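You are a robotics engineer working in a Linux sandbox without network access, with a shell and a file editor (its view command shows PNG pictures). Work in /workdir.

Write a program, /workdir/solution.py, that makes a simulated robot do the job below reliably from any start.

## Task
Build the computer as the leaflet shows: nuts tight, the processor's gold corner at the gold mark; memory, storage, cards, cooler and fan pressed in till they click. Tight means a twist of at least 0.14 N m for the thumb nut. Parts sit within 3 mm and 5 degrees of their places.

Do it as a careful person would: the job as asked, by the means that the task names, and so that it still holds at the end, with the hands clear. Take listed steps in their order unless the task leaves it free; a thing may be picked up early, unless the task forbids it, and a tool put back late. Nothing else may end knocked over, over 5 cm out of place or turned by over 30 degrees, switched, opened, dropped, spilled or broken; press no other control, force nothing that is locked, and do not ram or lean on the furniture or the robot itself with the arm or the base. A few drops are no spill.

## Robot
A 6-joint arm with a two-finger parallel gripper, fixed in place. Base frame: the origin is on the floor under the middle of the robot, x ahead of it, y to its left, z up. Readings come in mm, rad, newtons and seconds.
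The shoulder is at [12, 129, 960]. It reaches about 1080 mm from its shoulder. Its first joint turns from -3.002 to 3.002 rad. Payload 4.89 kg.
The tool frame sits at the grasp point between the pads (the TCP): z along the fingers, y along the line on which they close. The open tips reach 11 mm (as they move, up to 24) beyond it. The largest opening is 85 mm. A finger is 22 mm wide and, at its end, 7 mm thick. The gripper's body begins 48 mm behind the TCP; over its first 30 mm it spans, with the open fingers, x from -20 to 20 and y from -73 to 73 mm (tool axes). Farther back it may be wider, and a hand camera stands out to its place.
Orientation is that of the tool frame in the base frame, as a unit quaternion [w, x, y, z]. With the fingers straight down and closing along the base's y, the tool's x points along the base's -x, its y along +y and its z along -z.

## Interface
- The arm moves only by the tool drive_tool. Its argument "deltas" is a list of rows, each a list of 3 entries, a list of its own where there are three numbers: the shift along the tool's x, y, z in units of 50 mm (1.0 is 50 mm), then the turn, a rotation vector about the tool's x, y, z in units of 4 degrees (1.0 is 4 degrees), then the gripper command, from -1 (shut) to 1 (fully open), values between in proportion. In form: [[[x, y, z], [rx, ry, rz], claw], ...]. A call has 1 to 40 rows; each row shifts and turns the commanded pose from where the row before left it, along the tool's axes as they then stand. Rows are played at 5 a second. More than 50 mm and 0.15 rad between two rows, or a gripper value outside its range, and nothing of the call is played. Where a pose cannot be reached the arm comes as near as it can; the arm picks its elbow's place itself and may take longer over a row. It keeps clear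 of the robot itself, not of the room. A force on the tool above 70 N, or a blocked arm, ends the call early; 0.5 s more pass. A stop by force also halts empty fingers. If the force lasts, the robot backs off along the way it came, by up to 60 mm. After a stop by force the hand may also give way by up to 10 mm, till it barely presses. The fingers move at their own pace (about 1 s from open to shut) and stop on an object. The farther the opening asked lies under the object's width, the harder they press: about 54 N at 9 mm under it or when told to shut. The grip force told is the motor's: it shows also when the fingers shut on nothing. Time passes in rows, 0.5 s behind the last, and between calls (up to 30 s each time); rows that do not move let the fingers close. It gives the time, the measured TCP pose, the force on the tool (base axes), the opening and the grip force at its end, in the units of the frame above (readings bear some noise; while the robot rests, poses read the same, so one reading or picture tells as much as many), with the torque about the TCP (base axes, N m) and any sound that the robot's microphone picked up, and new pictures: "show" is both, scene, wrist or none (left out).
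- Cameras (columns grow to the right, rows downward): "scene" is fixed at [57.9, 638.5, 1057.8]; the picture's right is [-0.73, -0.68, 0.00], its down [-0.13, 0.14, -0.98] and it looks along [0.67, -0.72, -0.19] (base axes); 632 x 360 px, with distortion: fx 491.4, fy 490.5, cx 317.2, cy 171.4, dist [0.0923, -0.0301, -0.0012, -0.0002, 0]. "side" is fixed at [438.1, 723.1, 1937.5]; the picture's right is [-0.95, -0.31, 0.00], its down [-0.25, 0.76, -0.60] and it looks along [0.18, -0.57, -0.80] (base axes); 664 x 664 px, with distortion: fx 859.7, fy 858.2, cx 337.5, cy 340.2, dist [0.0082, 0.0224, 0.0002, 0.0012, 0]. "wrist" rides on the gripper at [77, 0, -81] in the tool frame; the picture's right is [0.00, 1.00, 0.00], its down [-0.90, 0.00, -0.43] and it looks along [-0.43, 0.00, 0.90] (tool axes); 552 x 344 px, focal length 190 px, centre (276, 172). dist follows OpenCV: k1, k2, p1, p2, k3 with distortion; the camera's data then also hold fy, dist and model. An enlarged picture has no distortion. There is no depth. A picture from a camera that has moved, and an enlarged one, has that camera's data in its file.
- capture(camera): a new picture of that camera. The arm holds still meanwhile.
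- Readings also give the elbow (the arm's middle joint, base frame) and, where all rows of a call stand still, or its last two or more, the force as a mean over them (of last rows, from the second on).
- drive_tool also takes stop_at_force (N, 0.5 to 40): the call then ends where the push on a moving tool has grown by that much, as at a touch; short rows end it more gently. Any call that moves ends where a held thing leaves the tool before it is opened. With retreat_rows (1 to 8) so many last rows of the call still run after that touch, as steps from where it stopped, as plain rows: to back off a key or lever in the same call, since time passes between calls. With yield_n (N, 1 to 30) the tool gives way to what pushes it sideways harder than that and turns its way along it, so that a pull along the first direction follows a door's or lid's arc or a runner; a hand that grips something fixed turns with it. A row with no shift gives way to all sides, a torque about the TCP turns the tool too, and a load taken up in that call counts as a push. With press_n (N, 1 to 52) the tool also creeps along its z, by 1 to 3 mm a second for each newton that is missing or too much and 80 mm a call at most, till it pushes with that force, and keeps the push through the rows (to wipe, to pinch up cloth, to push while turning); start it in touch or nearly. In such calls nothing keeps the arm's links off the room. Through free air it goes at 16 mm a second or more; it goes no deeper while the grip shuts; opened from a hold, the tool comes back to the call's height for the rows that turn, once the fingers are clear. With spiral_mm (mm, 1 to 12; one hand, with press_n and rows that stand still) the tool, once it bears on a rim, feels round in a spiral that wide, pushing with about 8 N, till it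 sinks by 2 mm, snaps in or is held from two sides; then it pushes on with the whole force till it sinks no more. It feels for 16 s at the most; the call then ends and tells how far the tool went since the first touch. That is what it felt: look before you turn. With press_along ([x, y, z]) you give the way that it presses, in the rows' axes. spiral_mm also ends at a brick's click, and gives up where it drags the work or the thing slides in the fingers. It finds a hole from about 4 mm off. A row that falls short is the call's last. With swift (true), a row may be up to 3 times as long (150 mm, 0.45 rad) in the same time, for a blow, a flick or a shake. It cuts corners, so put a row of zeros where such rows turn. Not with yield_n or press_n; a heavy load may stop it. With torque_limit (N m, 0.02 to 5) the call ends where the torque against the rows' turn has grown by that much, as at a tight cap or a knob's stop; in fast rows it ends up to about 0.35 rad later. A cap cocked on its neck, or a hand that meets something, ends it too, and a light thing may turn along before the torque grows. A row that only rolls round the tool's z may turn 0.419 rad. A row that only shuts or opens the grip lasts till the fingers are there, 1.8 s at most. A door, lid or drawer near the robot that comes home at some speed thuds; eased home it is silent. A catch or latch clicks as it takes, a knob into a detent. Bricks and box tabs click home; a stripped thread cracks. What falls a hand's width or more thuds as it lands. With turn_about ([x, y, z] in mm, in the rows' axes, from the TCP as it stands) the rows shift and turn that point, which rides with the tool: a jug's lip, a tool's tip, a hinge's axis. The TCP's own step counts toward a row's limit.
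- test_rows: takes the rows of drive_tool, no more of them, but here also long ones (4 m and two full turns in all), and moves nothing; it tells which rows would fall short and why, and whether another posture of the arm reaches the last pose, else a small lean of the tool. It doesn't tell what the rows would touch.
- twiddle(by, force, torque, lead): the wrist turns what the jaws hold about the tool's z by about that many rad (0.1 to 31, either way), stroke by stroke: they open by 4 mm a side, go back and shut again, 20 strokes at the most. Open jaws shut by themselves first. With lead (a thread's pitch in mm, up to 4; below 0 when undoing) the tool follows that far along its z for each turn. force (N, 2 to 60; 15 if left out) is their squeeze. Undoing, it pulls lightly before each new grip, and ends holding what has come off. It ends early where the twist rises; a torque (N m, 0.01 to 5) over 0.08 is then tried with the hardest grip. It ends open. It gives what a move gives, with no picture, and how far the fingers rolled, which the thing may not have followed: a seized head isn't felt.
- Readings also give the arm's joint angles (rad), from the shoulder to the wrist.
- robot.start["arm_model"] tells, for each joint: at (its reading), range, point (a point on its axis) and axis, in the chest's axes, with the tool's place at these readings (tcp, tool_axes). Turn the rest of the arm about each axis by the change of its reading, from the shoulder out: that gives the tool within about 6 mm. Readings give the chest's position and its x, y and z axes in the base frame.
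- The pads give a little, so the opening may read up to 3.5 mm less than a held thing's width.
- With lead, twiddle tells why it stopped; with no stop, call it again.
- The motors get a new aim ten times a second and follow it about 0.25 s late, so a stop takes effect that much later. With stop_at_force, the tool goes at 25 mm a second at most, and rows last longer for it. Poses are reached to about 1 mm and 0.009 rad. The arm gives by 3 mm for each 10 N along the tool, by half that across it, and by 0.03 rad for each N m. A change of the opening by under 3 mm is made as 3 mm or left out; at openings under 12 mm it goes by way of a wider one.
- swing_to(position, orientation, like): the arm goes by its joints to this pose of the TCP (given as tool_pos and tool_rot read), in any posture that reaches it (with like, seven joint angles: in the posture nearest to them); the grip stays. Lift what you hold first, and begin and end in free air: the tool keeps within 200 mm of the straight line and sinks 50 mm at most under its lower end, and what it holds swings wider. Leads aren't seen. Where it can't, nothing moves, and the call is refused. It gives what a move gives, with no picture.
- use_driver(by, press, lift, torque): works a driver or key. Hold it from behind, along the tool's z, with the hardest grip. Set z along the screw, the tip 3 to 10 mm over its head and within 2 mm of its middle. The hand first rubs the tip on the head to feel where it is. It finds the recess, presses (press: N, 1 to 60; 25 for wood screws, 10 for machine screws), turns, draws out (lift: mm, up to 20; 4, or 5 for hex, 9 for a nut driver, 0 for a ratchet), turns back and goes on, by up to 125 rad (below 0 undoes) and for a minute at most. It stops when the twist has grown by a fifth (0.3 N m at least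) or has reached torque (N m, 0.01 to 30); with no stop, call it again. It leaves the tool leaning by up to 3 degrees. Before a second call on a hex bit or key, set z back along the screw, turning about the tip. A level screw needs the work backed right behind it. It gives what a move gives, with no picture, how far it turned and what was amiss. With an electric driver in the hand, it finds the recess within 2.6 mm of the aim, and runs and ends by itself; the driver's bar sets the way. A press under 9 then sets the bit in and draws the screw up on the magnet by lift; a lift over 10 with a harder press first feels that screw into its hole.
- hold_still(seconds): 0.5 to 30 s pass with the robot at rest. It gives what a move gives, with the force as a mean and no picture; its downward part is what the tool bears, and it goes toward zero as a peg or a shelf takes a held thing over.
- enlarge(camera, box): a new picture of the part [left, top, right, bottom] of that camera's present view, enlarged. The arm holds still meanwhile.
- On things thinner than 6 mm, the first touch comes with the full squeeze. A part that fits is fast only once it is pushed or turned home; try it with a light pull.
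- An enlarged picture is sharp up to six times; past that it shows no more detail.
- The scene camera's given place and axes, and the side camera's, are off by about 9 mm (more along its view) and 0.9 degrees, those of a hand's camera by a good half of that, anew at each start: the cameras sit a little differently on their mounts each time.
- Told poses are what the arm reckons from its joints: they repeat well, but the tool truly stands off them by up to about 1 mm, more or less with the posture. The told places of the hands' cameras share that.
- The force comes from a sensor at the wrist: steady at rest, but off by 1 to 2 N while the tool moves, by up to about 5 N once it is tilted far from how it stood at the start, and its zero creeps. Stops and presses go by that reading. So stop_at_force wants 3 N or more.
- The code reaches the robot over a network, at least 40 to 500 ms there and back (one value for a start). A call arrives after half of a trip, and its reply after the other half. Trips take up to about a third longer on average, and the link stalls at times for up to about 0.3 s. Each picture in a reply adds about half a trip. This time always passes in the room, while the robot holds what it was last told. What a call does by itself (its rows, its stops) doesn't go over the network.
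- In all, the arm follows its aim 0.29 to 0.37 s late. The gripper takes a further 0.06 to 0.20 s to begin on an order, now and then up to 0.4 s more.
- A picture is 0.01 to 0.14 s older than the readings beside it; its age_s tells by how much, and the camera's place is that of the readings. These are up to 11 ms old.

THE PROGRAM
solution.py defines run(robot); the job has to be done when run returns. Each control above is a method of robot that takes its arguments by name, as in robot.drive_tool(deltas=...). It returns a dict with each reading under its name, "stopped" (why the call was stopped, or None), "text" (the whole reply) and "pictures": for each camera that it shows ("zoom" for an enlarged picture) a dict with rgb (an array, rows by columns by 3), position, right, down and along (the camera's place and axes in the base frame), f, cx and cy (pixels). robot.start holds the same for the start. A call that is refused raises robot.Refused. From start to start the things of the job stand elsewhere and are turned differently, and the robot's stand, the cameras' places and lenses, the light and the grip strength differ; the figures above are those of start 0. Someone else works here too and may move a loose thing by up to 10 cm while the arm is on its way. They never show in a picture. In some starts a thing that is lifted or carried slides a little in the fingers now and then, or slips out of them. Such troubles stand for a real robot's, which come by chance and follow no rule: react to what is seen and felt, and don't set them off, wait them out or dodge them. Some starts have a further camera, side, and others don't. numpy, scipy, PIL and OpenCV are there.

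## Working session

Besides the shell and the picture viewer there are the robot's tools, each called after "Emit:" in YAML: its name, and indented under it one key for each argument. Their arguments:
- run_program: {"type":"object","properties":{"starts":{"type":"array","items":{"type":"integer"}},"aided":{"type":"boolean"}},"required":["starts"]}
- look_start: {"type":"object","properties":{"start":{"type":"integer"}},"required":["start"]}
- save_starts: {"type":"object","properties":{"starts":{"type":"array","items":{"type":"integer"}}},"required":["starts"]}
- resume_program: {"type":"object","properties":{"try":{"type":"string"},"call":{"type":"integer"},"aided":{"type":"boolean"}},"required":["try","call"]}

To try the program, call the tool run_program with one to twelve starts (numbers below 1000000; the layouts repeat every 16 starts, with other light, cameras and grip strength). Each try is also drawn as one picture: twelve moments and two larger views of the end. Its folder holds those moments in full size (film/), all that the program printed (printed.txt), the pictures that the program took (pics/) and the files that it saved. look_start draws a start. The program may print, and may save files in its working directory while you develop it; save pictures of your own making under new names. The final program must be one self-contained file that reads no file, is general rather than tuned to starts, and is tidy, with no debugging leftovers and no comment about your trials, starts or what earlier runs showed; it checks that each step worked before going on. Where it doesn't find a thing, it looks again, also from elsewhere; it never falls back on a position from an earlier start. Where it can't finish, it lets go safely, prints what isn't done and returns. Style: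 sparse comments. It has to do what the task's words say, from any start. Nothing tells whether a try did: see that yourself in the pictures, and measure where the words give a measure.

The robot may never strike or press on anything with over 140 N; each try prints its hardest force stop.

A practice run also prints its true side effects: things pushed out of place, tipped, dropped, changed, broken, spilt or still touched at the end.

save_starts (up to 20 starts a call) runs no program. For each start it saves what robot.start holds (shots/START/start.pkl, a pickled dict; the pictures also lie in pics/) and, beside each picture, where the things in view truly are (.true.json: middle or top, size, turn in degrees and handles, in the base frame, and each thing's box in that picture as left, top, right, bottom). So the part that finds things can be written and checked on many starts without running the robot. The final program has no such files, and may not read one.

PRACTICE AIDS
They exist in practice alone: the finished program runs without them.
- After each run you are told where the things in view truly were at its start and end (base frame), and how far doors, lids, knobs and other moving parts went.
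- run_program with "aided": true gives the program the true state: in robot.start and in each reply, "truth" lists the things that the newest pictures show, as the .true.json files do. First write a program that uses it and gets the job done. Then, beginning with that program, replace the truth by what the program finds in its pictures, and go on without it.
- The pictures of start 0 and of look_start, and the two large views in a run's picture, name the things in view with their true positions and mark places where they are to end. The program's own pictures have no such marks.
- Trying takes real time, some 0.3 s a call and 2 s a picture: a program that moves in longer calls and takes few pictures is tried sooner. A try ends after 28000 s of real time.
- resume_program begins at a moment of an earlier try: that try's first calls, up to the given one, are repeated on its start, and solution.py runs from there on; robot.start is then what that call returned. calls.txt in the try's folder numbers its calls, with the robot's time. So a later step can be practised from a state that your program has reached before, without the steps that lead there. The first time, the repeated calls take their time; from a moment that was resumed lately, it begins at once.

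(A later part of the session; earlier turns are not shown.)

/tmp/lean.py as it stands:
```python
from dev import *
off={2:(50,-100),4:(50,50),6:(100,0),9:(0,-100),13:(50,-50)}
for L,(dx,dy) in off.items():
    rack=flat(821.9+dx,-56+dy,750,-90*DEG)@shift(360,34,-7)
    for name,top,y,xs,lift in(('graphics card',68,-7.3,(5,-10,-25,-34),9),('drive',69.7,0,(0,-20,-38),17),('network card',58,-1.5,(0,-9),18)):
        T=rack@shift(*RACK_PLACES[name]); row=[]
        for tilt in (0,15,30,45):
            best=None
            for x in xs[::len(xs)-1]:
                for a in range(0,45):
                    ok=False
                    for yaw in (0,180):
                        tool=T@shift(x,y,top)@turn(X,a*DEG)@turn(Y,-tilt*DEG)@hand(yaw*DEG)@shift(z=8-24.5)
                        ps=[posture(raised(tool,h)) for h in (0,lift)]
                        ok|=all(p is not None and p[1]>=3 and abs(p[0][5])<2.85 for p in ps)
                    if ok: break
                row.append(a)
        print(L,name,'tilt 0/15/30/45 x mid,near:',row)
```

```bash
cd /workdir && cat src/e_bench.py; cat exp/common.py exp/all.py exp/lean.py mk.sh
```

```text
# ---------------------------------------------------------------- what stands where

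DESK_GUESS = 740.0
ROOM = (Shape().solid(-1500, 540, -265, 600, -100, -TRAY_HEIGHT).solid(535, 640, -900, 600, -100, 1500)
        .solid(-900, -470, 5, 95, -TRAY_HEIGHT, 35))
LEAFLET_LEAN = turn(X, 62 * DEG)


class Bench:
    """The parts with their poses, as far as they are known, and the search for them in pictures."""

    def __init__(self):
        self.parts = make_parts()
        self.tray, self.rack, self.board = (self.parts[name] for name in ('tray', 'rack', 'mainboard'))
        self.tray.fixed = self.rack.fixed = True
        self.scenery = []

    @property
    def desk(self):
        return DESK_GUESS if self.tray.T is None else self.tray.T[2, 3] - TRAY_HEIGHT

    def loose(self):
        return [part for part in self.parts.values() if not part.fixed]

    def others(self, *without):
        return self.scenery + [(p.shape, p.T) for p in self.parts.values() if p.T is not None and p not in without]

    def obstacles(self, *without):
        room = [] if self.tray.T is None else [(ROOM, self.tray.T)]
        floor = Shape().solid(-2000, 2000, -2000, 2000, 0, self.desk - (0 if not room else 60))
        return np.concatenate([shape.boxes(T) for shape, T in self.others(*without) + room + [(floor, np.eye(4))]])

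    def on_desk(self, point):
        if self.tray.T is None:
            return np.hypot(*point[:2]) < 1300
        x, y, _ = apply(inv(self.tray.T), point)
        return -620 < x < 540 and -300 < y < 330

    def relief(self, points, part):
        """The level distance from each point to each solid of the other things, and the solids' tops."""
        boxes = np.concatenate([shape.boxes(T) for shape, T in self.others(part)])
        offset = np.einsum('pbk,bjk->pbj', (points[:, None] - boxes[:, 0]) * (1, 1, 0), boxes[:, 1:4])
        tops = boxes[:, 0, 2] + np.abs(boxes[:, 1:4, 2] * boxes[:, 4]).sum(1)
        return np.linalg.norm(np.maximum(np.abs(offset) - boxes[:, 4], 0), axis=2), tops

    def free_spots(self, part, avoid=None):
        """The three best places on the desk for the part, with their costs."""
        local = np.array([(x, y, -TRAY_HEIGHT) for x in range(-440, 500, 15) for y in range(-220, 120, 15)])
        grid = apply(self.tray.T, local)
        room = np.min([self.relief(grid, part)[0].min(1), local[:, 1] + 255, 510 - local[:, 0], local[:, 0] + 460], 0)
        reach = np.linalg.norm((grid - SHOULDER)[:, :2], axis=1)
        cost = np.linalg.norm((grid - part.middle)[:, :2], axis=1) / 200 + np.maximum(0, np.abs(reach - 690) - 110) / 50
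        cost += np.maximum(0, part.radius + 30 - room) / 12
        if avoid is not None:
            cost += np.maximum(0, part.radius + 160 - np.linalg.norm((grid - avoid)[:, :2], axis=1)) / 10
        spots = []
        for _ in range(3):
            best = cost.argmin()
            spots.append((cost[best], grid[best]))
            cost[np.linalg.norm(grid - grid[best], axis=1) < 90] = np.inf
        return [(extra - spots[0][0], spot) for extra, spot in spots]

    def ledges(self, part, rest):
        """Places near the corners of the power supply's top where a flat part can lie and stick out."""
        supply = self.parts['power supply']
        size = np.ptp(part.shape.corners(rest), axis=0)
        if supply.T is None or supply.T[2, 2] < 0.99 or size[2] > 20 or not part.fold or part.kind == 'storage module':
            return []
        inset = np.minimum(size[:2].min() / 4, supply.shape.high[0, :2])
        return [supply.T @ flat(*(supply.shape.high[0] - (*inset, 0)) * (x, y, 1), k * np.pi / 2) @ part.resting(rest)
                for x in ((-1, 1) if inset[0] < 17 else (0,)) for y in (-1, 1) for k in range(4)]

    def stops(self, part, avoid=None):
        """Poses in which the part can be put down, as (cost, number of its rest, pose), the cheapest first."""
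        others = np.concatenate([shape.boxes(T) for shape, T in self.others(part)])
        spots, stops = self.free_spots(part, avoid), []
        for k, rest in enumerate(part.rests):
            for cost, spot in spots:
                poses = [flat(*spot, yaw_of(self.tray.T) + yaw) @ part.resting(rest) for yaw in part.yaws(rest, 12)]
                stops += [(cost + min(k, 1), k, T) for T in poses if clearance(part.shape.boxes(T), others, 8) >= 8]
            stops += [(2, -1 - k, T) for T in self.ledges(part, rest)]
        return sorted(stops, key=lambda stop: stop[0])

    def guesses(self, part, views, level):
        """Rough poses and search frames, one for each sign and each unexplained patch of the part's colour."""
        grounds = self.tray, self.rack, self.board, self.parts['pad']
        standing, all_others = self.others(part, *grounds), self.others(part)
        for rest, anchor, span in part.signs:
            height = apply(rest, anchor)[2] - part.shape.corners(rest)[:, 2].min()
            tried = []
            for view in views:
                for middle in view.blobs(part.cue, level + height, *part.bounds):
                    if not self.on_desk(middle) or any(np.linalg.norm(middle - other) < span for other in tried):
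                        continue
                    behind = view.on_level(view.project(middle[None]), level)
                    if not view.blocked(middle[None], all_others)[0] and not view.blocked(behind, standing)[0]:
                        tried.append(middle)
                        yield shift(*middle), shift(*anchor) @ inv(rest), span

    def find(self, part, views, shape=None):
        """The best fit of the part as it is laid out, anywhere in these views, or None."""
        shape, others = shape or part.shape, self.others(part)
        sectors = 8 // part.fold if part.fold else 1
        rough = []
        for place, frame, span in self.guesses(part, views, self.desk):
            spans, grain = (span, span, 0, 0, 0, np.pi / 8 if part.fold else 0), np.clip(span / 4, 1.5, 5)
            fits = [Fit(shape, place @ turn(Z, k * np.pi / 4) @ inv(frame), views, PLANAR, others, frame)
                    for k in range(sectors)]
            rough += [(fit.search(spans, grain), grain) for fit in fits]
        best, least = None, 0.45
        for fit, grain in sorted(rough, key=lambda pair: -pair[0].score)[:8]:
            fit.search((grain, grain, 0, 0, 0, 0.08 if part.fold else 0), 1.5).refine((2, 1, 0.5))
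            quality = fit.quality()
            say('    cand', part.name, fit.T[:3, 3].round(), round(fit.score, 2), round(fit.support, 2), round(fit.colour_match(), 2), fit.seen, round(quality, 2))  # dev
            if quality > least:
                best, least = fit, quality
        return best

    def find_leaflet(self, views):
        self.scenery = []
        start = self.tray.T @ shift(60, 195, -TRAY_HEIGHT) @ LEAFLET_LEAN
        fit = Fit(leaflet_shape(), start, views, (50, 50, 1e-3, 0.05, 1e-6, 1), self.others(), inv(LEAFLET_LEAN))
        fit.search((140, 65, 0, 0, 0, 0.2), 7).refine((4, 2, 1))
        say('leaflet', as_six(inv(self.tray.T) @ fit.T @ inv(LEAFLET_LEAN)), fit.support, fit.colour_match())  # dev
        self.scenery = [(fit.shape, fit.T if fit.support > 0.5 else start @ fit.frame @ shift(y=-50) @ LEAFLET_LEAN)]

    def find_rack(self, views):
        stocked = rack_shape()
        for name, place in RACK_PLACES.items():
            stocked.include(self.parts[name].shape, place)
        fit = self.find(self.rack, views, shape=stocked)
        if fit is not None:
            self.rack.T = fit.T
            for name, place in RACK_PLACES.items():
                self.parts[name].T, self.parts[name].racked = fit.T @ shift(*place), True
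        return fit

    def settle(self, part, T, views):
        """Gives the part the fitted pose. The fan's blades tell where its top is up to a half turn, of which the one
        is taken that is nearer to how it lay before."""
        if part.kind == 'fan':
            before = next((B[:3, :3] for B in (part.T, part.last) if B is not None), np.zeros((3, 3)))
            quarters = [T @ turn(X, k * np.pi / 2) for k in range(4)]
            scores = [Fit(blades_shape(), Q, views, others=self.others(part)).search(np.zeros(6), 1).score
                      for Q in quarters]
            T = quarters[np.argmax(np.add(scores, (0.07, 0, 0.07, 0)))]
            say('blades', np.round(scores, 2))  # dev
            T = max(T, T @ turn(Y, np.pi), key=lambda Q: 4 * Q[:3, 2] @ before[:, 2] + Q[2, 2] - Q[2, 0])
            T = max((T @ S for S in part.alike), key=lambda Q: Q[:3, 0] @ before[:, 0])
        part.T = T

    def find_loose(self, views):
        """Looks for all that lies on the desk and has no known place."""
        pad = self.parts['pad']
        for part in self.loose():
            if part.T is None:
                fit = self.find_on_pad(views) if part.name == 'processor' and pad.T is not None else None
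                if part.name in RACK_PLACES:
                    fit = self.find_in_rack(part, views)
                    part.racked = fit is not None
                fit = fit or self.find(part, views)
                if fit is not None:
                    self.settle(part, fit.T, views)
                say('found', part.name, None if fit is None else (as_six(fit.T), round(fit.quality(), 2)))  # dev

    def find_in_rack(self, part, views):
        if self.rack.T is None:
            return None
        T = self.rack.T @ shift(*RACK_PLACES[part.name])
        fit = Fit(part.shape, T, views, (30, 2, 1, 0.03, 1e-6, 0.02), self.others(part))
        fit.search((30, 2, 0, 0, 0, 0), 1).refine()
        return fit if fit.quality() > 0.45 else None

    def find_on_pad(self, views):
        processor, pad = self.parts['processor'], self.parts['pad']
        fits = [Fit(processor.shape, pad.T @ flat(0, 0, PAD_HEIGHT, k * np.pi / 2), views, PLANAR, self.others(processor))
                .search((8, 8, 0, 0, 0, 0.3), 1.5).refine() for k in range(4)]
        best = max(fits, key=Fit.quality)
        return best if best.quality() > 0.45 else None

    def levels(self, point, part):
        """The heights on which a fallen part may rest around the point."""
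        ring = part.radius * 0.6 * np.exp(2j * np.pi * np.arange(12) / 12)
        apart, tops = self.relief(point + np.c_[np.r_[0, ring.real], np.r_[0, ring.imag], np.zeros(13)], part)
        low, high = np.percentile(np.where(apart < 1, tops, self.desk).max(1), (20, 80))
        return [low] if high < low + 4 else [low, min(high, low + 15)]

    def seeds(self, part, views, near, radius):
        """Points around which to search for a fallen part, and how far: patches of its colour if it is small,
        else tiles all over the area."""
        if not part.fold:
            level, seeds = self.desk + 12, []
            small = [(p.shape, p.T) for p in self.parts.values() if not p.fold and p.T is not None]
            for view in views:
                for middle in view.blobs(part.cue, level, *part.bounds):
                    if self.on_desk(middle) and not view.blocked(middle[None], small)[0]:
                        if all(np.linalg.norm(middle - other) > 10 for other, _ in seeds):
                            seeds.append((middle, 14))
            return seeds
        if near is None:
            return []
        steps = np.arange(-(radius // 40) * 40, radius + 1, 40)
        tiles = [np.r_[near[:2] + (x, y), self.desk] for x in steps for y in steps if np.hypot(x, y) <= radius]
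        return [(tile, 20) for tile in tiles if self.on_desk(tile)]

    def locate(self, part, views, seeds, poses):
        """The best fit of a fallen part, lying or leaning in any way near a seed, or near one of the poses; or None."""
        others, rough = self.others(part), []
        grain = np.clip(part.radius / 12, 2, 5)
        for seed, span in seeds:
            for level in self.levels(seed, part):
                for rest in part.rests:
                    lying, yaws = part.resting(rest), part.yaws(rest, 8)
                    spans = (span, span, 0, 0, 0, np.pi / 8 if len(yaws) > 1 else 0)
                    rough += [Fit(part.shape, flat(*seed[:2], level, yaw) @ lying, views, FREE, others, inv(lying))
                              .search(spans, grain) for yaw in yaws]
        rough = sorted(rough, key=lambda fit: -fit.score)[:10]
        rough += [Fit(part.shape, T, views, FREE, others, shift(*part.shape.middle) @ inv(pose(rotation=T[:3, :3])))
                  for T in poses]
        fits = []
        for fit in rough:
            fit.start = fit.T
            fit.search((grain, grain, 2 * grain, 0.25, 0.25, 0), grain).search((2, 2, 2, 0.05, 0.05, 0.05), 2)
            fits.append(fit.refine((2, 1, 0.5)))
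            say('    cand', part.name, apply(fit.T, part.shape.middle).round(), fit.T[2, :3], round(fit.score, 2), round(fit.support, 2), round(fit.colour_match(), 2), fit.seen, round(fit.quality(), 2))  # dev
        best = max(fits, key=Fit.quality, default=None)
        return best if best is not None and best.quality() > 0.45 else None


import traceback
def begin(robot):
    d=unpack(STATE) if STATE else None
    b=Builder(Counting(robot))
    if d: restore(b,d)
    return b,b.arm,b.bench.parts,{s.name:s for s in b.seats}
def attempt(b,seat):
    say('START',seat.name)
    try:
        b.complete(seat); return True
    except Exception as e:
        say('FAILED',seat.name,repr(e)); checkpoint(b,'failed'); print('FAILED',seat.name,repr(e)[:80])
        if not isinstance(e,Failed): say(traceback.format_exc())
        try: b.withdraw()
        except Exception: say(traceback.format_exc())
        b.bench.parts[seat.name].fixed=True; b.due=b.arm.caught
        return False
def now(b): return float(b.arm.text.split('\n')[0][6:])
def seeded(robot): return np.random.default_rng(int(abs(robot.start['pictures']['scene']['position'][0])*100))
def shortcut(b,S):
    b.survey(); checkpoint(b,'surveyed')
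    S['mainboard'].T=np.eye(4); S['mainboard'].depth=STUD_TOP
    return attempt(b,S['mainboard'])
def run(robot):
    b,arm,P,S=begin(robot)
    if not STATE: b.survey(); checkpoint(b,'surveyed')
    for s in b.seats:
        if s not in b.done and not attempt(b,s) and s.name in('mainboard',): break
    b.withdraw(); say('END',len(b.done)); print('done',len(b.done))
def run(robot):
    b,arm,P,S=begin(robot); rng=seeded(robot)
    b.survey(); checkpoint(b,'surveyed')
    tray=b.bench.tray.T
    P['mainboard'].T0=P['mainboard'].T
    v=int(rng.integers(1000)); old=Place.leans
    for k,name in enumerate(('network card','graphics card','drive')):
        part,seat=P[name],S[name]; light=bool(rng.random()<.67); deep=bool(rng.random()<.5)
        z={'network card':(55,50),'graphics card':(52,52),'drive':(66,58)}[name][deep]
        Place.leans=lambda s,T,g: old(s,T,g)[:None if g.point[2]==z else 1]
        b.squeeze=lambda part,st: 0 if not(light and st.lean) else st.width-5 if name=='graphics card' else st.grip.width-1.5
        T=(tray@shift(z=14) if seat.base=='mainboard' else tray)@seat.T
        say('START',name,'VARIANT light',light,'z',z)
        try:
            goal=Place(part,T,b.bench.obstacles(part),seat.depth+16,b.seating(part))
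            for _ in range(3):
                cost,start,end,direct=plan(part,goal,goal.obstacles,lambda:[])
                if b.take(part,start): break
            b.travel(lifted(b.bringing(end.T,40)))
            seat.base='tray'; seat.T=inv(tray)@T
            for _ in range(2):
                views,seen=b.sight(seat,part,T,arm.at@b.hold); b.refit_held(views,True)
            print(name,'light',light,'z',z,'lean %.0f'%(start.lean/DEG),'grip %.0f'%arm.grip_force,as_six(b.hold@b.grasp.T))
            arm.line(raised(arm.aim,-70),step=5,stop_at_force=4); b.let_go(9); part.forget(); part.fixed=True; arm.move(lifted(raised(arm.aim,90)))
        except Exception as e:
            say('FAILED',name,repr(e)); print(name,'light',light,'z',z,'FAILED',repr(e)); b.held=None; arm.least_width=0; arm.grip(40); arm.move(lifted(arm.aim@shift(z=-60)))
#!/bin/bash
# mk.sh exp.py [checkpoint.pkl] : dev build = src + dev layer + experiment (overrides run); STATE holds the checkpoint
cat src/[a-z]_*.py > solution.py
if [ -n "$2" ]; then python3 -c "import zlib,base64;print('STATE=%r'%base64.b64encode(zlib.compress(open('$2','rb').read())))" >> solution.py; else echo "STATE=None" >> solution.py; fi
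cat exp/common.py $1 >> solution.py; python3 -m py_compile solution.py
```

```bash
cd /workdir && cat src/b_vision.py
```

```text
# ---------------------------------------------------------------- models and pictures

RED, BROWN, COPPER, GOLD, GREEN, BLUE, NAVY, BLACK, DARK, PALE = range(10)


class Shape:
    """Edge samples of a part, spots of known colour, and the boxes that make up its body."""

    def __init__(self, step=2.0):
        self.step = step
        self.points, self.tangents, self.bulge = np.zeros((0, 3)), np.zeros((0, 3)), np.zeros(0)
        self.low, self.high = np.zeros((0, 3)), np.zeros((0, 3))
        self.spots, self.colours = np.zeros((0, 3)), np.zeros(0, int)

    def add(self, points, tangents, bulge=0.0):
        self.points = np.vstack([self.points, points])
        self.tangents = np.vstack([self.tangents, np.broadcast_to(tangents, points.shape)])
        self.bulge = np.r_[self.bulge, np.full(len(points), bulge)]
        return self

    def line(self, a, b, bulge=0.0):
        a, b = np.array(a, float), np.array(b, float)
        length = np.linalg.norm(b - a)
        if length > 2.5:
            t = np.linspace(1 / length, 1 - 1 / length, max(2, int(length / self.step)))
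            self.add(a + t[:, None] * (b - a), (b - a) / length, bulge)
        return self

    def loop(self, corners):
        for a, b in zip(corners, corners[1:] + corners[:1]):
            self.line(a, b)
        return self

    def rect(self, x0, x1, y0, y1, z):
        return self.loop([(x0, y0, z), (x1, y0, z), (x1, y1, z), (x0, y1, z)])

    def circle(self, centre, radius, u=X, v=Y):
        a = np.linspace(0, 2 * np.pi, max(16, int(2 * np.pi * radius / self.step)), endpoint=False)[:, None]
        return self.add(centre + radius * (np.cos(a) * u + np.sin(a) * v), np.cos(a) * v - np.sin(a) * u)

    def solid(self, x0, x1, y0, y1, z0, z1):
        self.low = np.vstack([self.low, (x0, y0, z0)])
        self.high = np.vstack([self.high, (x1, y1, z1)])
        return self

    def box(self, x0, x1, y0, y1, z0, z1, foot=True):
        self.rect(x0, x1, y0, y1, z1)
        if foot:
            self.rect(x0, x1, y0, y1, z0)
        for x in (x0, x1):
            for y in (y0, y1):
                self.line((x, y, z0), (x, y, z1))
        return self.solid(x0, x1, y0, y1, z0, z1)

    def walls(self, x, y, dx, dy, wall, z0, z1):
        """A rim around an opening that reaches dx and dy either way from (x, y)."""
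        x0, x1, y0, y1 = x - dx - wall, x + dx + wall, y - dy - wall, y + dy + wall
        self.rect(x0, x1, y0, y1, z1).rect(x0, x1, y0, y1, z0).rect(x - dx, x + dx, y - dy, y + dy, z1)
        self.solid(x0, x - dx, y0, y1, z0, z1).solid(x + dx, x1, y0, y1, z0, z1)
        return self.solid(x0, x1, y0, y - dy, z0, z1).solid(x0, x1, y + dy, y1, z0, z1)

    def rod(self, x, y, z0, z1, radius):
        for bulge in (radius, -radius):
            self.line((x, y, z0), (x, y, z1), bulge)
        return self

    def drum(self, x, y, z0, z1, radius, foot=True):
        self.rod(x, y, z0, z1, radius).circle((x, y, z1), radius)
        if foot:
            self.circle((x, y, z0), radius)
        for a in np.radians([15, 35, 55, 75]):
            dx, dy = radius * np.cos(a), radius * np.sin(a)
            self.solid(x - dx, x + dx, y - dy, y + dy, z0, z1)
        return self

    def paint(self, colour, xs, ys, zs):
        spots = np.stack(np.meshgrid(xs, ys, zs), -1).reshape(-1, 3)
        self.spots, self.colours = np.vstack([self.spots, spots]), np.r_[self.colours, np.full(len(spots), colour)]
        return self

    def include(self, other, offset):
        for name in ('points', 'low', 'high', 'spots'):
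            setattr(self, name, np.vstack([getattr(self, name), getattr(other, name) + offset]))
        for name in ('tangents', 'bulge', 'colours'):
            setattr(self, name, np.concatenate([getattr(self, name), getattr(other, name)]))
        return self

    @property
    def middle(self):
        volumes = np.prod(self.high - self.low, axis=1)
        return volumes @ (self.low + self.high) / 2 / volumes.sum()

    def corners(self, T):
        mix = np.array(list(np.ndindex(2, 2, 2)))[:, None]
        return apply(T, (self.low * mix + self.high * (1 - mix)).reshape(-1, 3))

    def boxes(self, T):
        """Rows of centre, three axes, half sizes and rounding, for the solids at this pose."""
        axes = np.broadcast_to(T[:3, :3].T, (len(self.low), 3, 3))
        centres, halves = apply(T, (self.low + self.high) / 2), (self.high - self.low) / 2
        return np.concatenate([centres[:, None], axes, halves[:, None], 0 * halves[:, None]], 1)

    def crossings(self, starts, rays, margin=0.0):
        """How far along each ray it enters and leaves each solid; it misses those that it would leave first."""
        starts, rays = starts[..., None, :], np.where(np.abs(rays) < 1e-9, 1e-9, rays)[..., None, :]
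        a, b = (self.low - margin - starts) / rays, (self.high + margin - starts) / rays
        return np.minimum(a, b).max(2), np.maximum(a, b).min(2)

    def hides(self, eye, points, margin=-0.15):
        """Which of the points are out of sight from the eye, all in the shape's frame."""
        near, far = self.crossings(eye, points - eye, margin)
        return ((near < far) & (near < 1) & (far > 0)).any(1)


def camera_pose(picture):
    return rigid(pose(picture['position'], np.stack([picture[k] for k in ('right', 'down', 'along')], 1)))


class View:
    """A picture with its camera. The mount corrects the camera's told place, white its colour cast.
    Screens are the robot's own bodies, as (shape, pose) pairs."""

    def __init__(self, picture, tool, screens, mount, white):
        self.rgb = np.ascontiguousarray(picture['rgb'])
        self.f, self.centre = float(picture['f']), np.float32([picture['cx'], picture['cy']]) - 0.5
        self.told, self.tool, self.screens, self.mount, self.white = camera_pose(picture), tool, screens, mount, white
        self.size = np.array(self.rgb.shape[1::-1])
        self.blurred = {}

    @property
    def camera(self):
        return self.told @ self.mount

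    def from_tool(self):
        """The same view in the tool's frame, in which a held part stands still."""
        view, back = copy.copy(self), inv(self.tool)
        view.told, view.tool, view.screens = back @ self.told, np.eye(4), [(s, back @ T) for s, T in self.screens]
        return view

    def pixels(self, local):
        return self.f * local[..., :2] / np.maximum(local[..., 2:], 1) + self.centre

    def project(self, points):
        return self.pixels(apply(inv(self.camera), points))

    def on_level(self, uv, z):
        camera = self.camera
        uv = (np.asarray(uv, float) - self.centre) / self.f
        ray = np.concatenate([uv, np.ones(uv.shape[:-1] + (1,))], -1) @ camera[:3, :3].T
        return camera[:3, 3] + ray * (z - camera[2, 3]) / ray[..., 2:]

    def inside(self, uv, border=0):
        u, v, (right, bottom) = uv[..., 0], uv[..., 1], self.size - 1 - border
        return (u >= border) & (v >= border) & (u <= right) & (v <= bottom)

    def sample(self, uv, blur=0.7):
        """Colours at these pixels, on a scale that lifts the dark ones."""
        if blur not in self.blurred:
            self.blurred[blur] = cv2.GaussianBlur(16 * np.sqrt(self.rgb.astype(np.float32) + 8), (0, 0), blur)
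        flat_uv = uv.reshape(-1, 2).astype(np.float32)
        grid = np.zeros((-(-len(flat_uv) // 1024) * 1024, 2), np.float32)
        grid[:len(flat_uv)] = flat_uv
        colours = cv2.remap(self.blurred[blur], grid.reshape(-1, 1024, 2), None, cv2.INTER_LINEAR,
                            borderMode=cv2.BORDER_REPLICATE)
        return colours.reshape(-1, 3)[:len(flat_uv)].reshape(uv.shape[:-1] + (3,))

    def masks(self):
        rgb = cv2.GaussianBlur(self.rgb / (255 * self.white), (0, 0), 0.7).astype(np.float32)
        hue, rich, bright = cv2.split(cv2.cvtColor(rgb, cv2.COLOR_RGB2HSV))
        hue, usual = (hue + 30) % 360 - 30, np.percentile(bright, 65)
        rich = rich * (bright > 0.06)
        bands = [(-20, 6, 0.3), (2, 17, 0.3), (12, 35, 0.35), (33, 68, 0.22), (100, 175, 0.22), (190, 250, 0.28),
                 (210, 250, 0.66)]
        masks = [(hue > low) & (hue < high) & (rich > least) for low, high, least in bands]
        masks += [(bright < share * usual) & (rich < 0.4) for share in (0.45, 0.72)]
        return np.array(masks + [(bright > 0.95 * usual) & (rich < 0.25)])

    def coloured(self, uv, colours):
        u, v = np.moveaxis(np.clip(np.rint(uv), 0, self.size - 1).astype(int), -1, 0)
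        return self.masks[colours, v, u] & self.inside(uv)

    def blobs(self, colour, level, least, most):
        """Middles, on that level, of the patches of a colour whose area lies between least and most."""
        mask = self.masks[colour].astype(np.uint8)
        scale = (self.camera[2, 3] - level) / self.f
        kernel = np.ones((1 + 2 * int(np.sqrt(least) / scale / 8),) * 2, np.uint8)
        mask = cv2.morphologyEx(cv2.morphologyEx(mask, cv2.MORPH_CLOSE, kernel), cv2.MORPH_OPEN, kernel)
        found = []
        for contour in cv2.findContours(mask, cv2.RETR_LIST, cv2.CHAIN_APPROX_NONE)[0]:
            if len(contour) < 5 or cv2.contourArea(contour, True) > 0:
                continue
            rim = self.on_level(contour[:, 0], level)
            if np.all((rim - self.camera[:3, 3]) @ self.camera[:3, 2] > 0):
                middle, sides, _ = cv2.minAreaRect(rim[:, :2].astype(np.float32))
                if least < (sides[0] + scale) * (sides[1] + scale) < most:
                    found.append(np.r_[middle, level])
        return found

    def blocked(self, points, others=()):
        """Which points the robot or the other (shape, pose) pairs cover."""
        hidden = np.zeros(len(points), bool)
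        for shape, T, margin in [(*thing, 0.3) for thing in self.screens] + [(*thing, -0.1) for thing in others]:
            back = inv(T)
            hidden |= shape.hides(apply(back, self.camera[:3, 3]), apply(back, points), margin)
        return hidden

    def outline(self, shape, T, others=()):
        """The shape's edge points and tangents that this view should show, in the shape's frame."""
        eye = apply(inv(T), self.camera[:3, 3])
        side = np.cross(shape.tangents, unit(shape.points - eye))
        slant = np.linalg.norm(side, axis=1)
        points = shape.points + shape.bulge[:, None] * side / np.maximum(slant, 1e-6)[:, None]
        local = apply(inv(self.camera) @ T, points)
        keep = np.flatnonzero(self.inside(self.pixels(local), 4) & (local[:, 2] > 20) & (slant > 0.25))
        keep = keep[~shape.hides(eye, points[keep])]
        keep = keep[~self.blocked(apply(T, points[keep]), others)]
        return points[keep], shape.tangents[keep]

    def spots(self, shape, T, others=()):
        """The shape's coloured spots that this view should show, and their colours."""
        local = apply(inv(self.camera) @ T, shape.spots)
        keep = self.inside(self.pixels(local), 2) & (local[:, 2] > 20)
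        keep &= ~shape.hides(apply(inv(T), self.camera[:3, 3]), shape.spots)
        keep &= ~self.blocked(apply(T, shape.spots), others)
        return shape.spots[keep], shape.colours[keep]

    def edges_near(self, T, points, tangents, reach):
        """Pixel, normal, mm per pixel, and offsets and strengths of the edges that cross each normal."""
        to_camera = inv(self.camera) @ T
        local = apply(to_camera, points)
        uv = self.pixels(local)
        along = unit(self.pixels(apply(to_camera, points + 0.2 * tangents)) - uv)
        normal = along[:, ::-1] * (1, -1)
        scale = local[:, 2] / self.f
        half = int(np.clip(reach / np.median(scale), 3, 60)) + 2
        steps = np.arange(-half, half + 1.0)
        spread = np.linspace(-1, 1, 5)[:, None] * np.clip(0.7 / np.median(scale), 1, 4)
        profile = self.sample(uv[:, None, None] + steps[:, None, None] * normal[:, None, None]
                              + spread * along[:, None, None]).mean(2)
        slope = np.linalg.norm(profile[:, 2:] - profile[:, :-2], axis=2) / 2
        a, b, c = slope[:, :-2], slope[:, 1:-1], slope[:, 2:]
        peak = (b > a) & (b >= c) & (b > 2.0)
        offset = steps[2:-2] + 0.5 * (a - c) / np.minimum(a - 2 * b + c, -1e-6)
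        peak &= self.inside(uv[:, None] + offset[..., None] * normal[:, None], 1.5)
        return uv, normal, scale, offset, np.where(peak, b, 0)


PLANAR = (50, 50, 1e-3, 1e-6, 1e-6, 1)
FREE = (50, 50, 20, 0.3, 0.3, 1)


class Fit:
    """A shape's pose, fitted to the edges in some views. Slack is how far each of its six coordinates may stray."""

    def __init__(self, shape, T, views, slack=PLANAR, others=(), frame=None):
        self.shape, self.T, self.views, self.others = shape, T, views, others
        self.frame = np.eye(4) if frame is None else frame
        self.start, self.slack = T, np.array(slack, float)
        self.seen, self.support, self.sigma = 0, 0.0, np.full(6, np.inf)

    def measure(self, reach):
        self.marks = []
        for view in self.views:
            points, tangents = view.outline(self.shape, self.T, self.others)
            if len(points):
                self.marks.append((view, points) + view.edges_near(self.T, points, tangents, reach))

    def equations(self, width):
        """Normal equations for the pose (first six) and the camera's mount (last six)."""
        H, g, self.hits = np.zeros((12, 12)), np.zeros(12), []
        for view, points, uv, normal, scale, offset, strength in self.marks:
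            to_camera = inv(view.camera) @ self.T
            local = apply(to_camera, points)
            miss = (offset - ((view.pixels(local) - uv) * normal).sum(1)[:, None]) * scale[:, None]
            spread = np.maximum(width, 0.7 * scale)[:, None]
            weight = strength / (strength + 6) * np.exp(-0.5 * (miss / spread) ** 2)
            rows = np.arange(len(points))
            best = weight.argmax(1)
            miss, weight = miss[rows, best], weight[rows, best]
            pull = np.c_[normal, -(normal * local[:, :2]).sum(1) / local[:, 2]]
            own = pull @ to_camera[:3, :3] @ self.frame[:3, :3]
            J = np.c_[own, np.cross(apply(inv(self.frame), points), own), -pull, -np.cross(local, pull)]
            trust = weight / np.maximum(0.5, 1.5 * scale) ** 2
            H += J.T @ (J * trust[:, None])
            g += J.T @ (miss * trust)
            self.hits.append(np.minimum(1, weight / 0.3) * (np.abs(miss) < np.maximum(0.5, 1.2 * scale)))
        self.seen = sum(map(len, self.hits))
        self.support = sum(hits.sum() for hits in self.hits) / max(self.seen, 1)
        strayed = as_six(inv(self.start @ self.frame) @ self.T @ self.frame)
        H[:6, :6] += np.diag(self.slack ** -2)
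        g[:6] -= strayed / self.slack ** 2
        return H, g

    def move(self, six):
        self.T = rigid(self.T @ self.frame @ nudge(six) @ inv(self.frame))

    def refine(self, widths=(1.0, 0.5, 0.3)):
        for width in widths:
            self.measure(3 * width + 0.5)
            for _ in range(6):
                H, g = self.equations(width)
                self.move(np.linalg.solve(H[:6, :6], g[:6]))
        self.sigma = np.sqrt(np.diag(np.linalg.inv(H[:6, :6])))
        return self

    def colour_match(self):
        hits = [view.coloured(view.project(apply(self.T, spots)), colours)
                for view in self.views for spots, colours in [view.spots(self.shape, self.T, self.others)]]
        return (np.concatenate(hits).sum() + 0.5) / (sum(map(len, hits)) + 1)

    def quality(self):
        return self.support * np.sqrt(self.colour_match()) * min(1, self.seen / (0.3 * len(self.shape.points)))

    def evidence(self, other):
        """The support among those edges that would show elsewhere in the other fit."""
        total, count = 4.0, 8
        for (view, points, _, normal, scale, _, _), hits in zip(self.marks, self.hits):
            moved = view.project(apply(other.T, points)) - view.project(apply(self.T, points))
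            telling = np.abs((moved * normal).sum(1)) * scale > 0.8
            total, count = total + hits[telling].sum(), count + telling.sum()
        return total / count

    def search(self, spans, grain):
        """Moves to the best pose on a grid that reaches spans either way in each of the six coordinates."""
        self.score = 0.0
        sights = [(view, *view.outline(self.shape, self.T, self.others), *view.spots(self.shape, self.T, self.others))
                  for view in self.views]
        sights = [s for s in sights if len(s[1]) > 3]
        if not sights:
            return self
        arm = np.sqrt(np.mean(apply(inv(self.frame), np.vstack([s[1] for s in sights])) ** 2) * 3)
        axes = [np.linspace(-s, s, 2 * int(np.ceil(s * (arm if k > 2 else 1) / grain)) + 1)
                for k, s in enumerate(spans)]
        grid = np.stack(np.meshgrid(*axes, indexing='ij'), -1).reshape(-1, 6).astype(np.float32)
        turns = Rotation.from_rotvec(grid[:, 3:]).as_matrix().astype(np.float32)
        edges, colour = np.zeros((2, len(grid)))
        total, used, painted = sum(len(s[1]) for s in sights), 0, 0
        for view, points, tangents, spots, colours in sights:
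            pick = np.linspace(0, len(points) - 1, min(len(points), 3 + 200 * len(points) // total)).astype(int)
            used, painted = used + len(pick), painted + len(spots)
            to_camera = (inv(view.camera) @ self.T @ self.frame).astype(np.float32)
            points, spots = (apply(inv(self.frame), p).astype(np.float32) for p in (points[pick], spots))
            tangents = (tangents[pick] @ self.frame[:3, :3]).astype(np.float32)
            blur = max(0.8, round(grain * view.f / np.median(apply(to_camera, points)[:, 2])) / 2)
            for i in range(0, len(grid), 500):
                R = (to_camera[:3, :3] @ turns[i:i + 500]).transpose(0, 2, 1)
                origin = (grid[i:i + 500, :3] @ to_camera[:3, :3].T + to_camera[:3, 3])[:, None]
                local = points @ R + origin
                uv = view.pixels(local)
                along = view.pixels(local + tangents @ R) - uv
                normal = along[..., ::-1] * np.float32([blur, -blur]) / np.hypot(along[..., :1], along[..., 1:] + 1e-6)
                step = view.sample(uv + normal, blur) - view.sample(uv - normal, blur)
                step = np.sqrt(np.einsum('...k,...k', step, step))
                edges[i:i + 500] += (step / (step + 15) * view.inside(uv)).sum(1)
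                colour[i:i + 500] += view.coloured(view.pixels(spots @ R + origin), colours).sum(1)
        score = edges / used + 0.4 * colour / (painted + 2)
        self.score = score.max()
        self.move(grid[score.argmax()].astype(float))
        return self


def calibrate(fit, mount):
    """Fits the pose and, in place, the mount that the views share. Each view first finds its edges alone."""
    alone = [Fit(fit.shape, fit.T, [view], (20, 20, 10, 0.02, 0.02, 0.03), fit.others) for view in fit.views]
    alone = [f.search((15, 15, 8, 0, 0, 0.015), 3).refine((2, 1, 0.5)) for f in alone]
    fit.marks = [mark for f in alone if f.support > 0.6 for mark in f.marks]
    slack = np.array([8, 8, 8, 0.02, 0.02, 0.02])
    for width in (20, 5, 2, 1, 0.5, 0.3):
        if width < 2:
            fit.measure(3 * width + 0.5)
        for _ in range(6):
            H, g = fit.equations(width)
            H[6:, 6:] += np.diag(slack ** -2)
            g[6:] -= as_six(mount) / slack ** 2
            step = np.linalg.solve(H, g)
            fit.move(step[:6])
            mount[:] = mount @ nudge(step[6:])
    return fit


def register(view, shape, T, point, span, others):
    """Corrects, in place, the mount of a far view so that it shows the shape at T; False if it doesn't fit."""
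    frame = inv(T) @ pose(point, view.camera[:3, :3])
    fit = Fit(shape, T, [view], (span, span, span / 2) + (span / 1500,) * 3, others, frame)
    if span > 10:
        fit.search((span, span, 0, 0, 0, 0.02), 3).refine((3, 2))
    fit.search((2, 2, 0, 0, 0, 0), 0.7).refine()
    say('register', (as_six(inv(T @ frame) @ fit.T @ frame) * (1, 1, 1, 1e3, 1e3, 1e3)).round(1), 'sup %.2f' % fit.support, fit.seen)  # dev
    fits = bool(fit.support > 0.6 and fit.seen > 40)
    if fits:
        view.mount[:] = inv(view.told) @ T @ inv(fit.T) @ view.camera
    return fits
```

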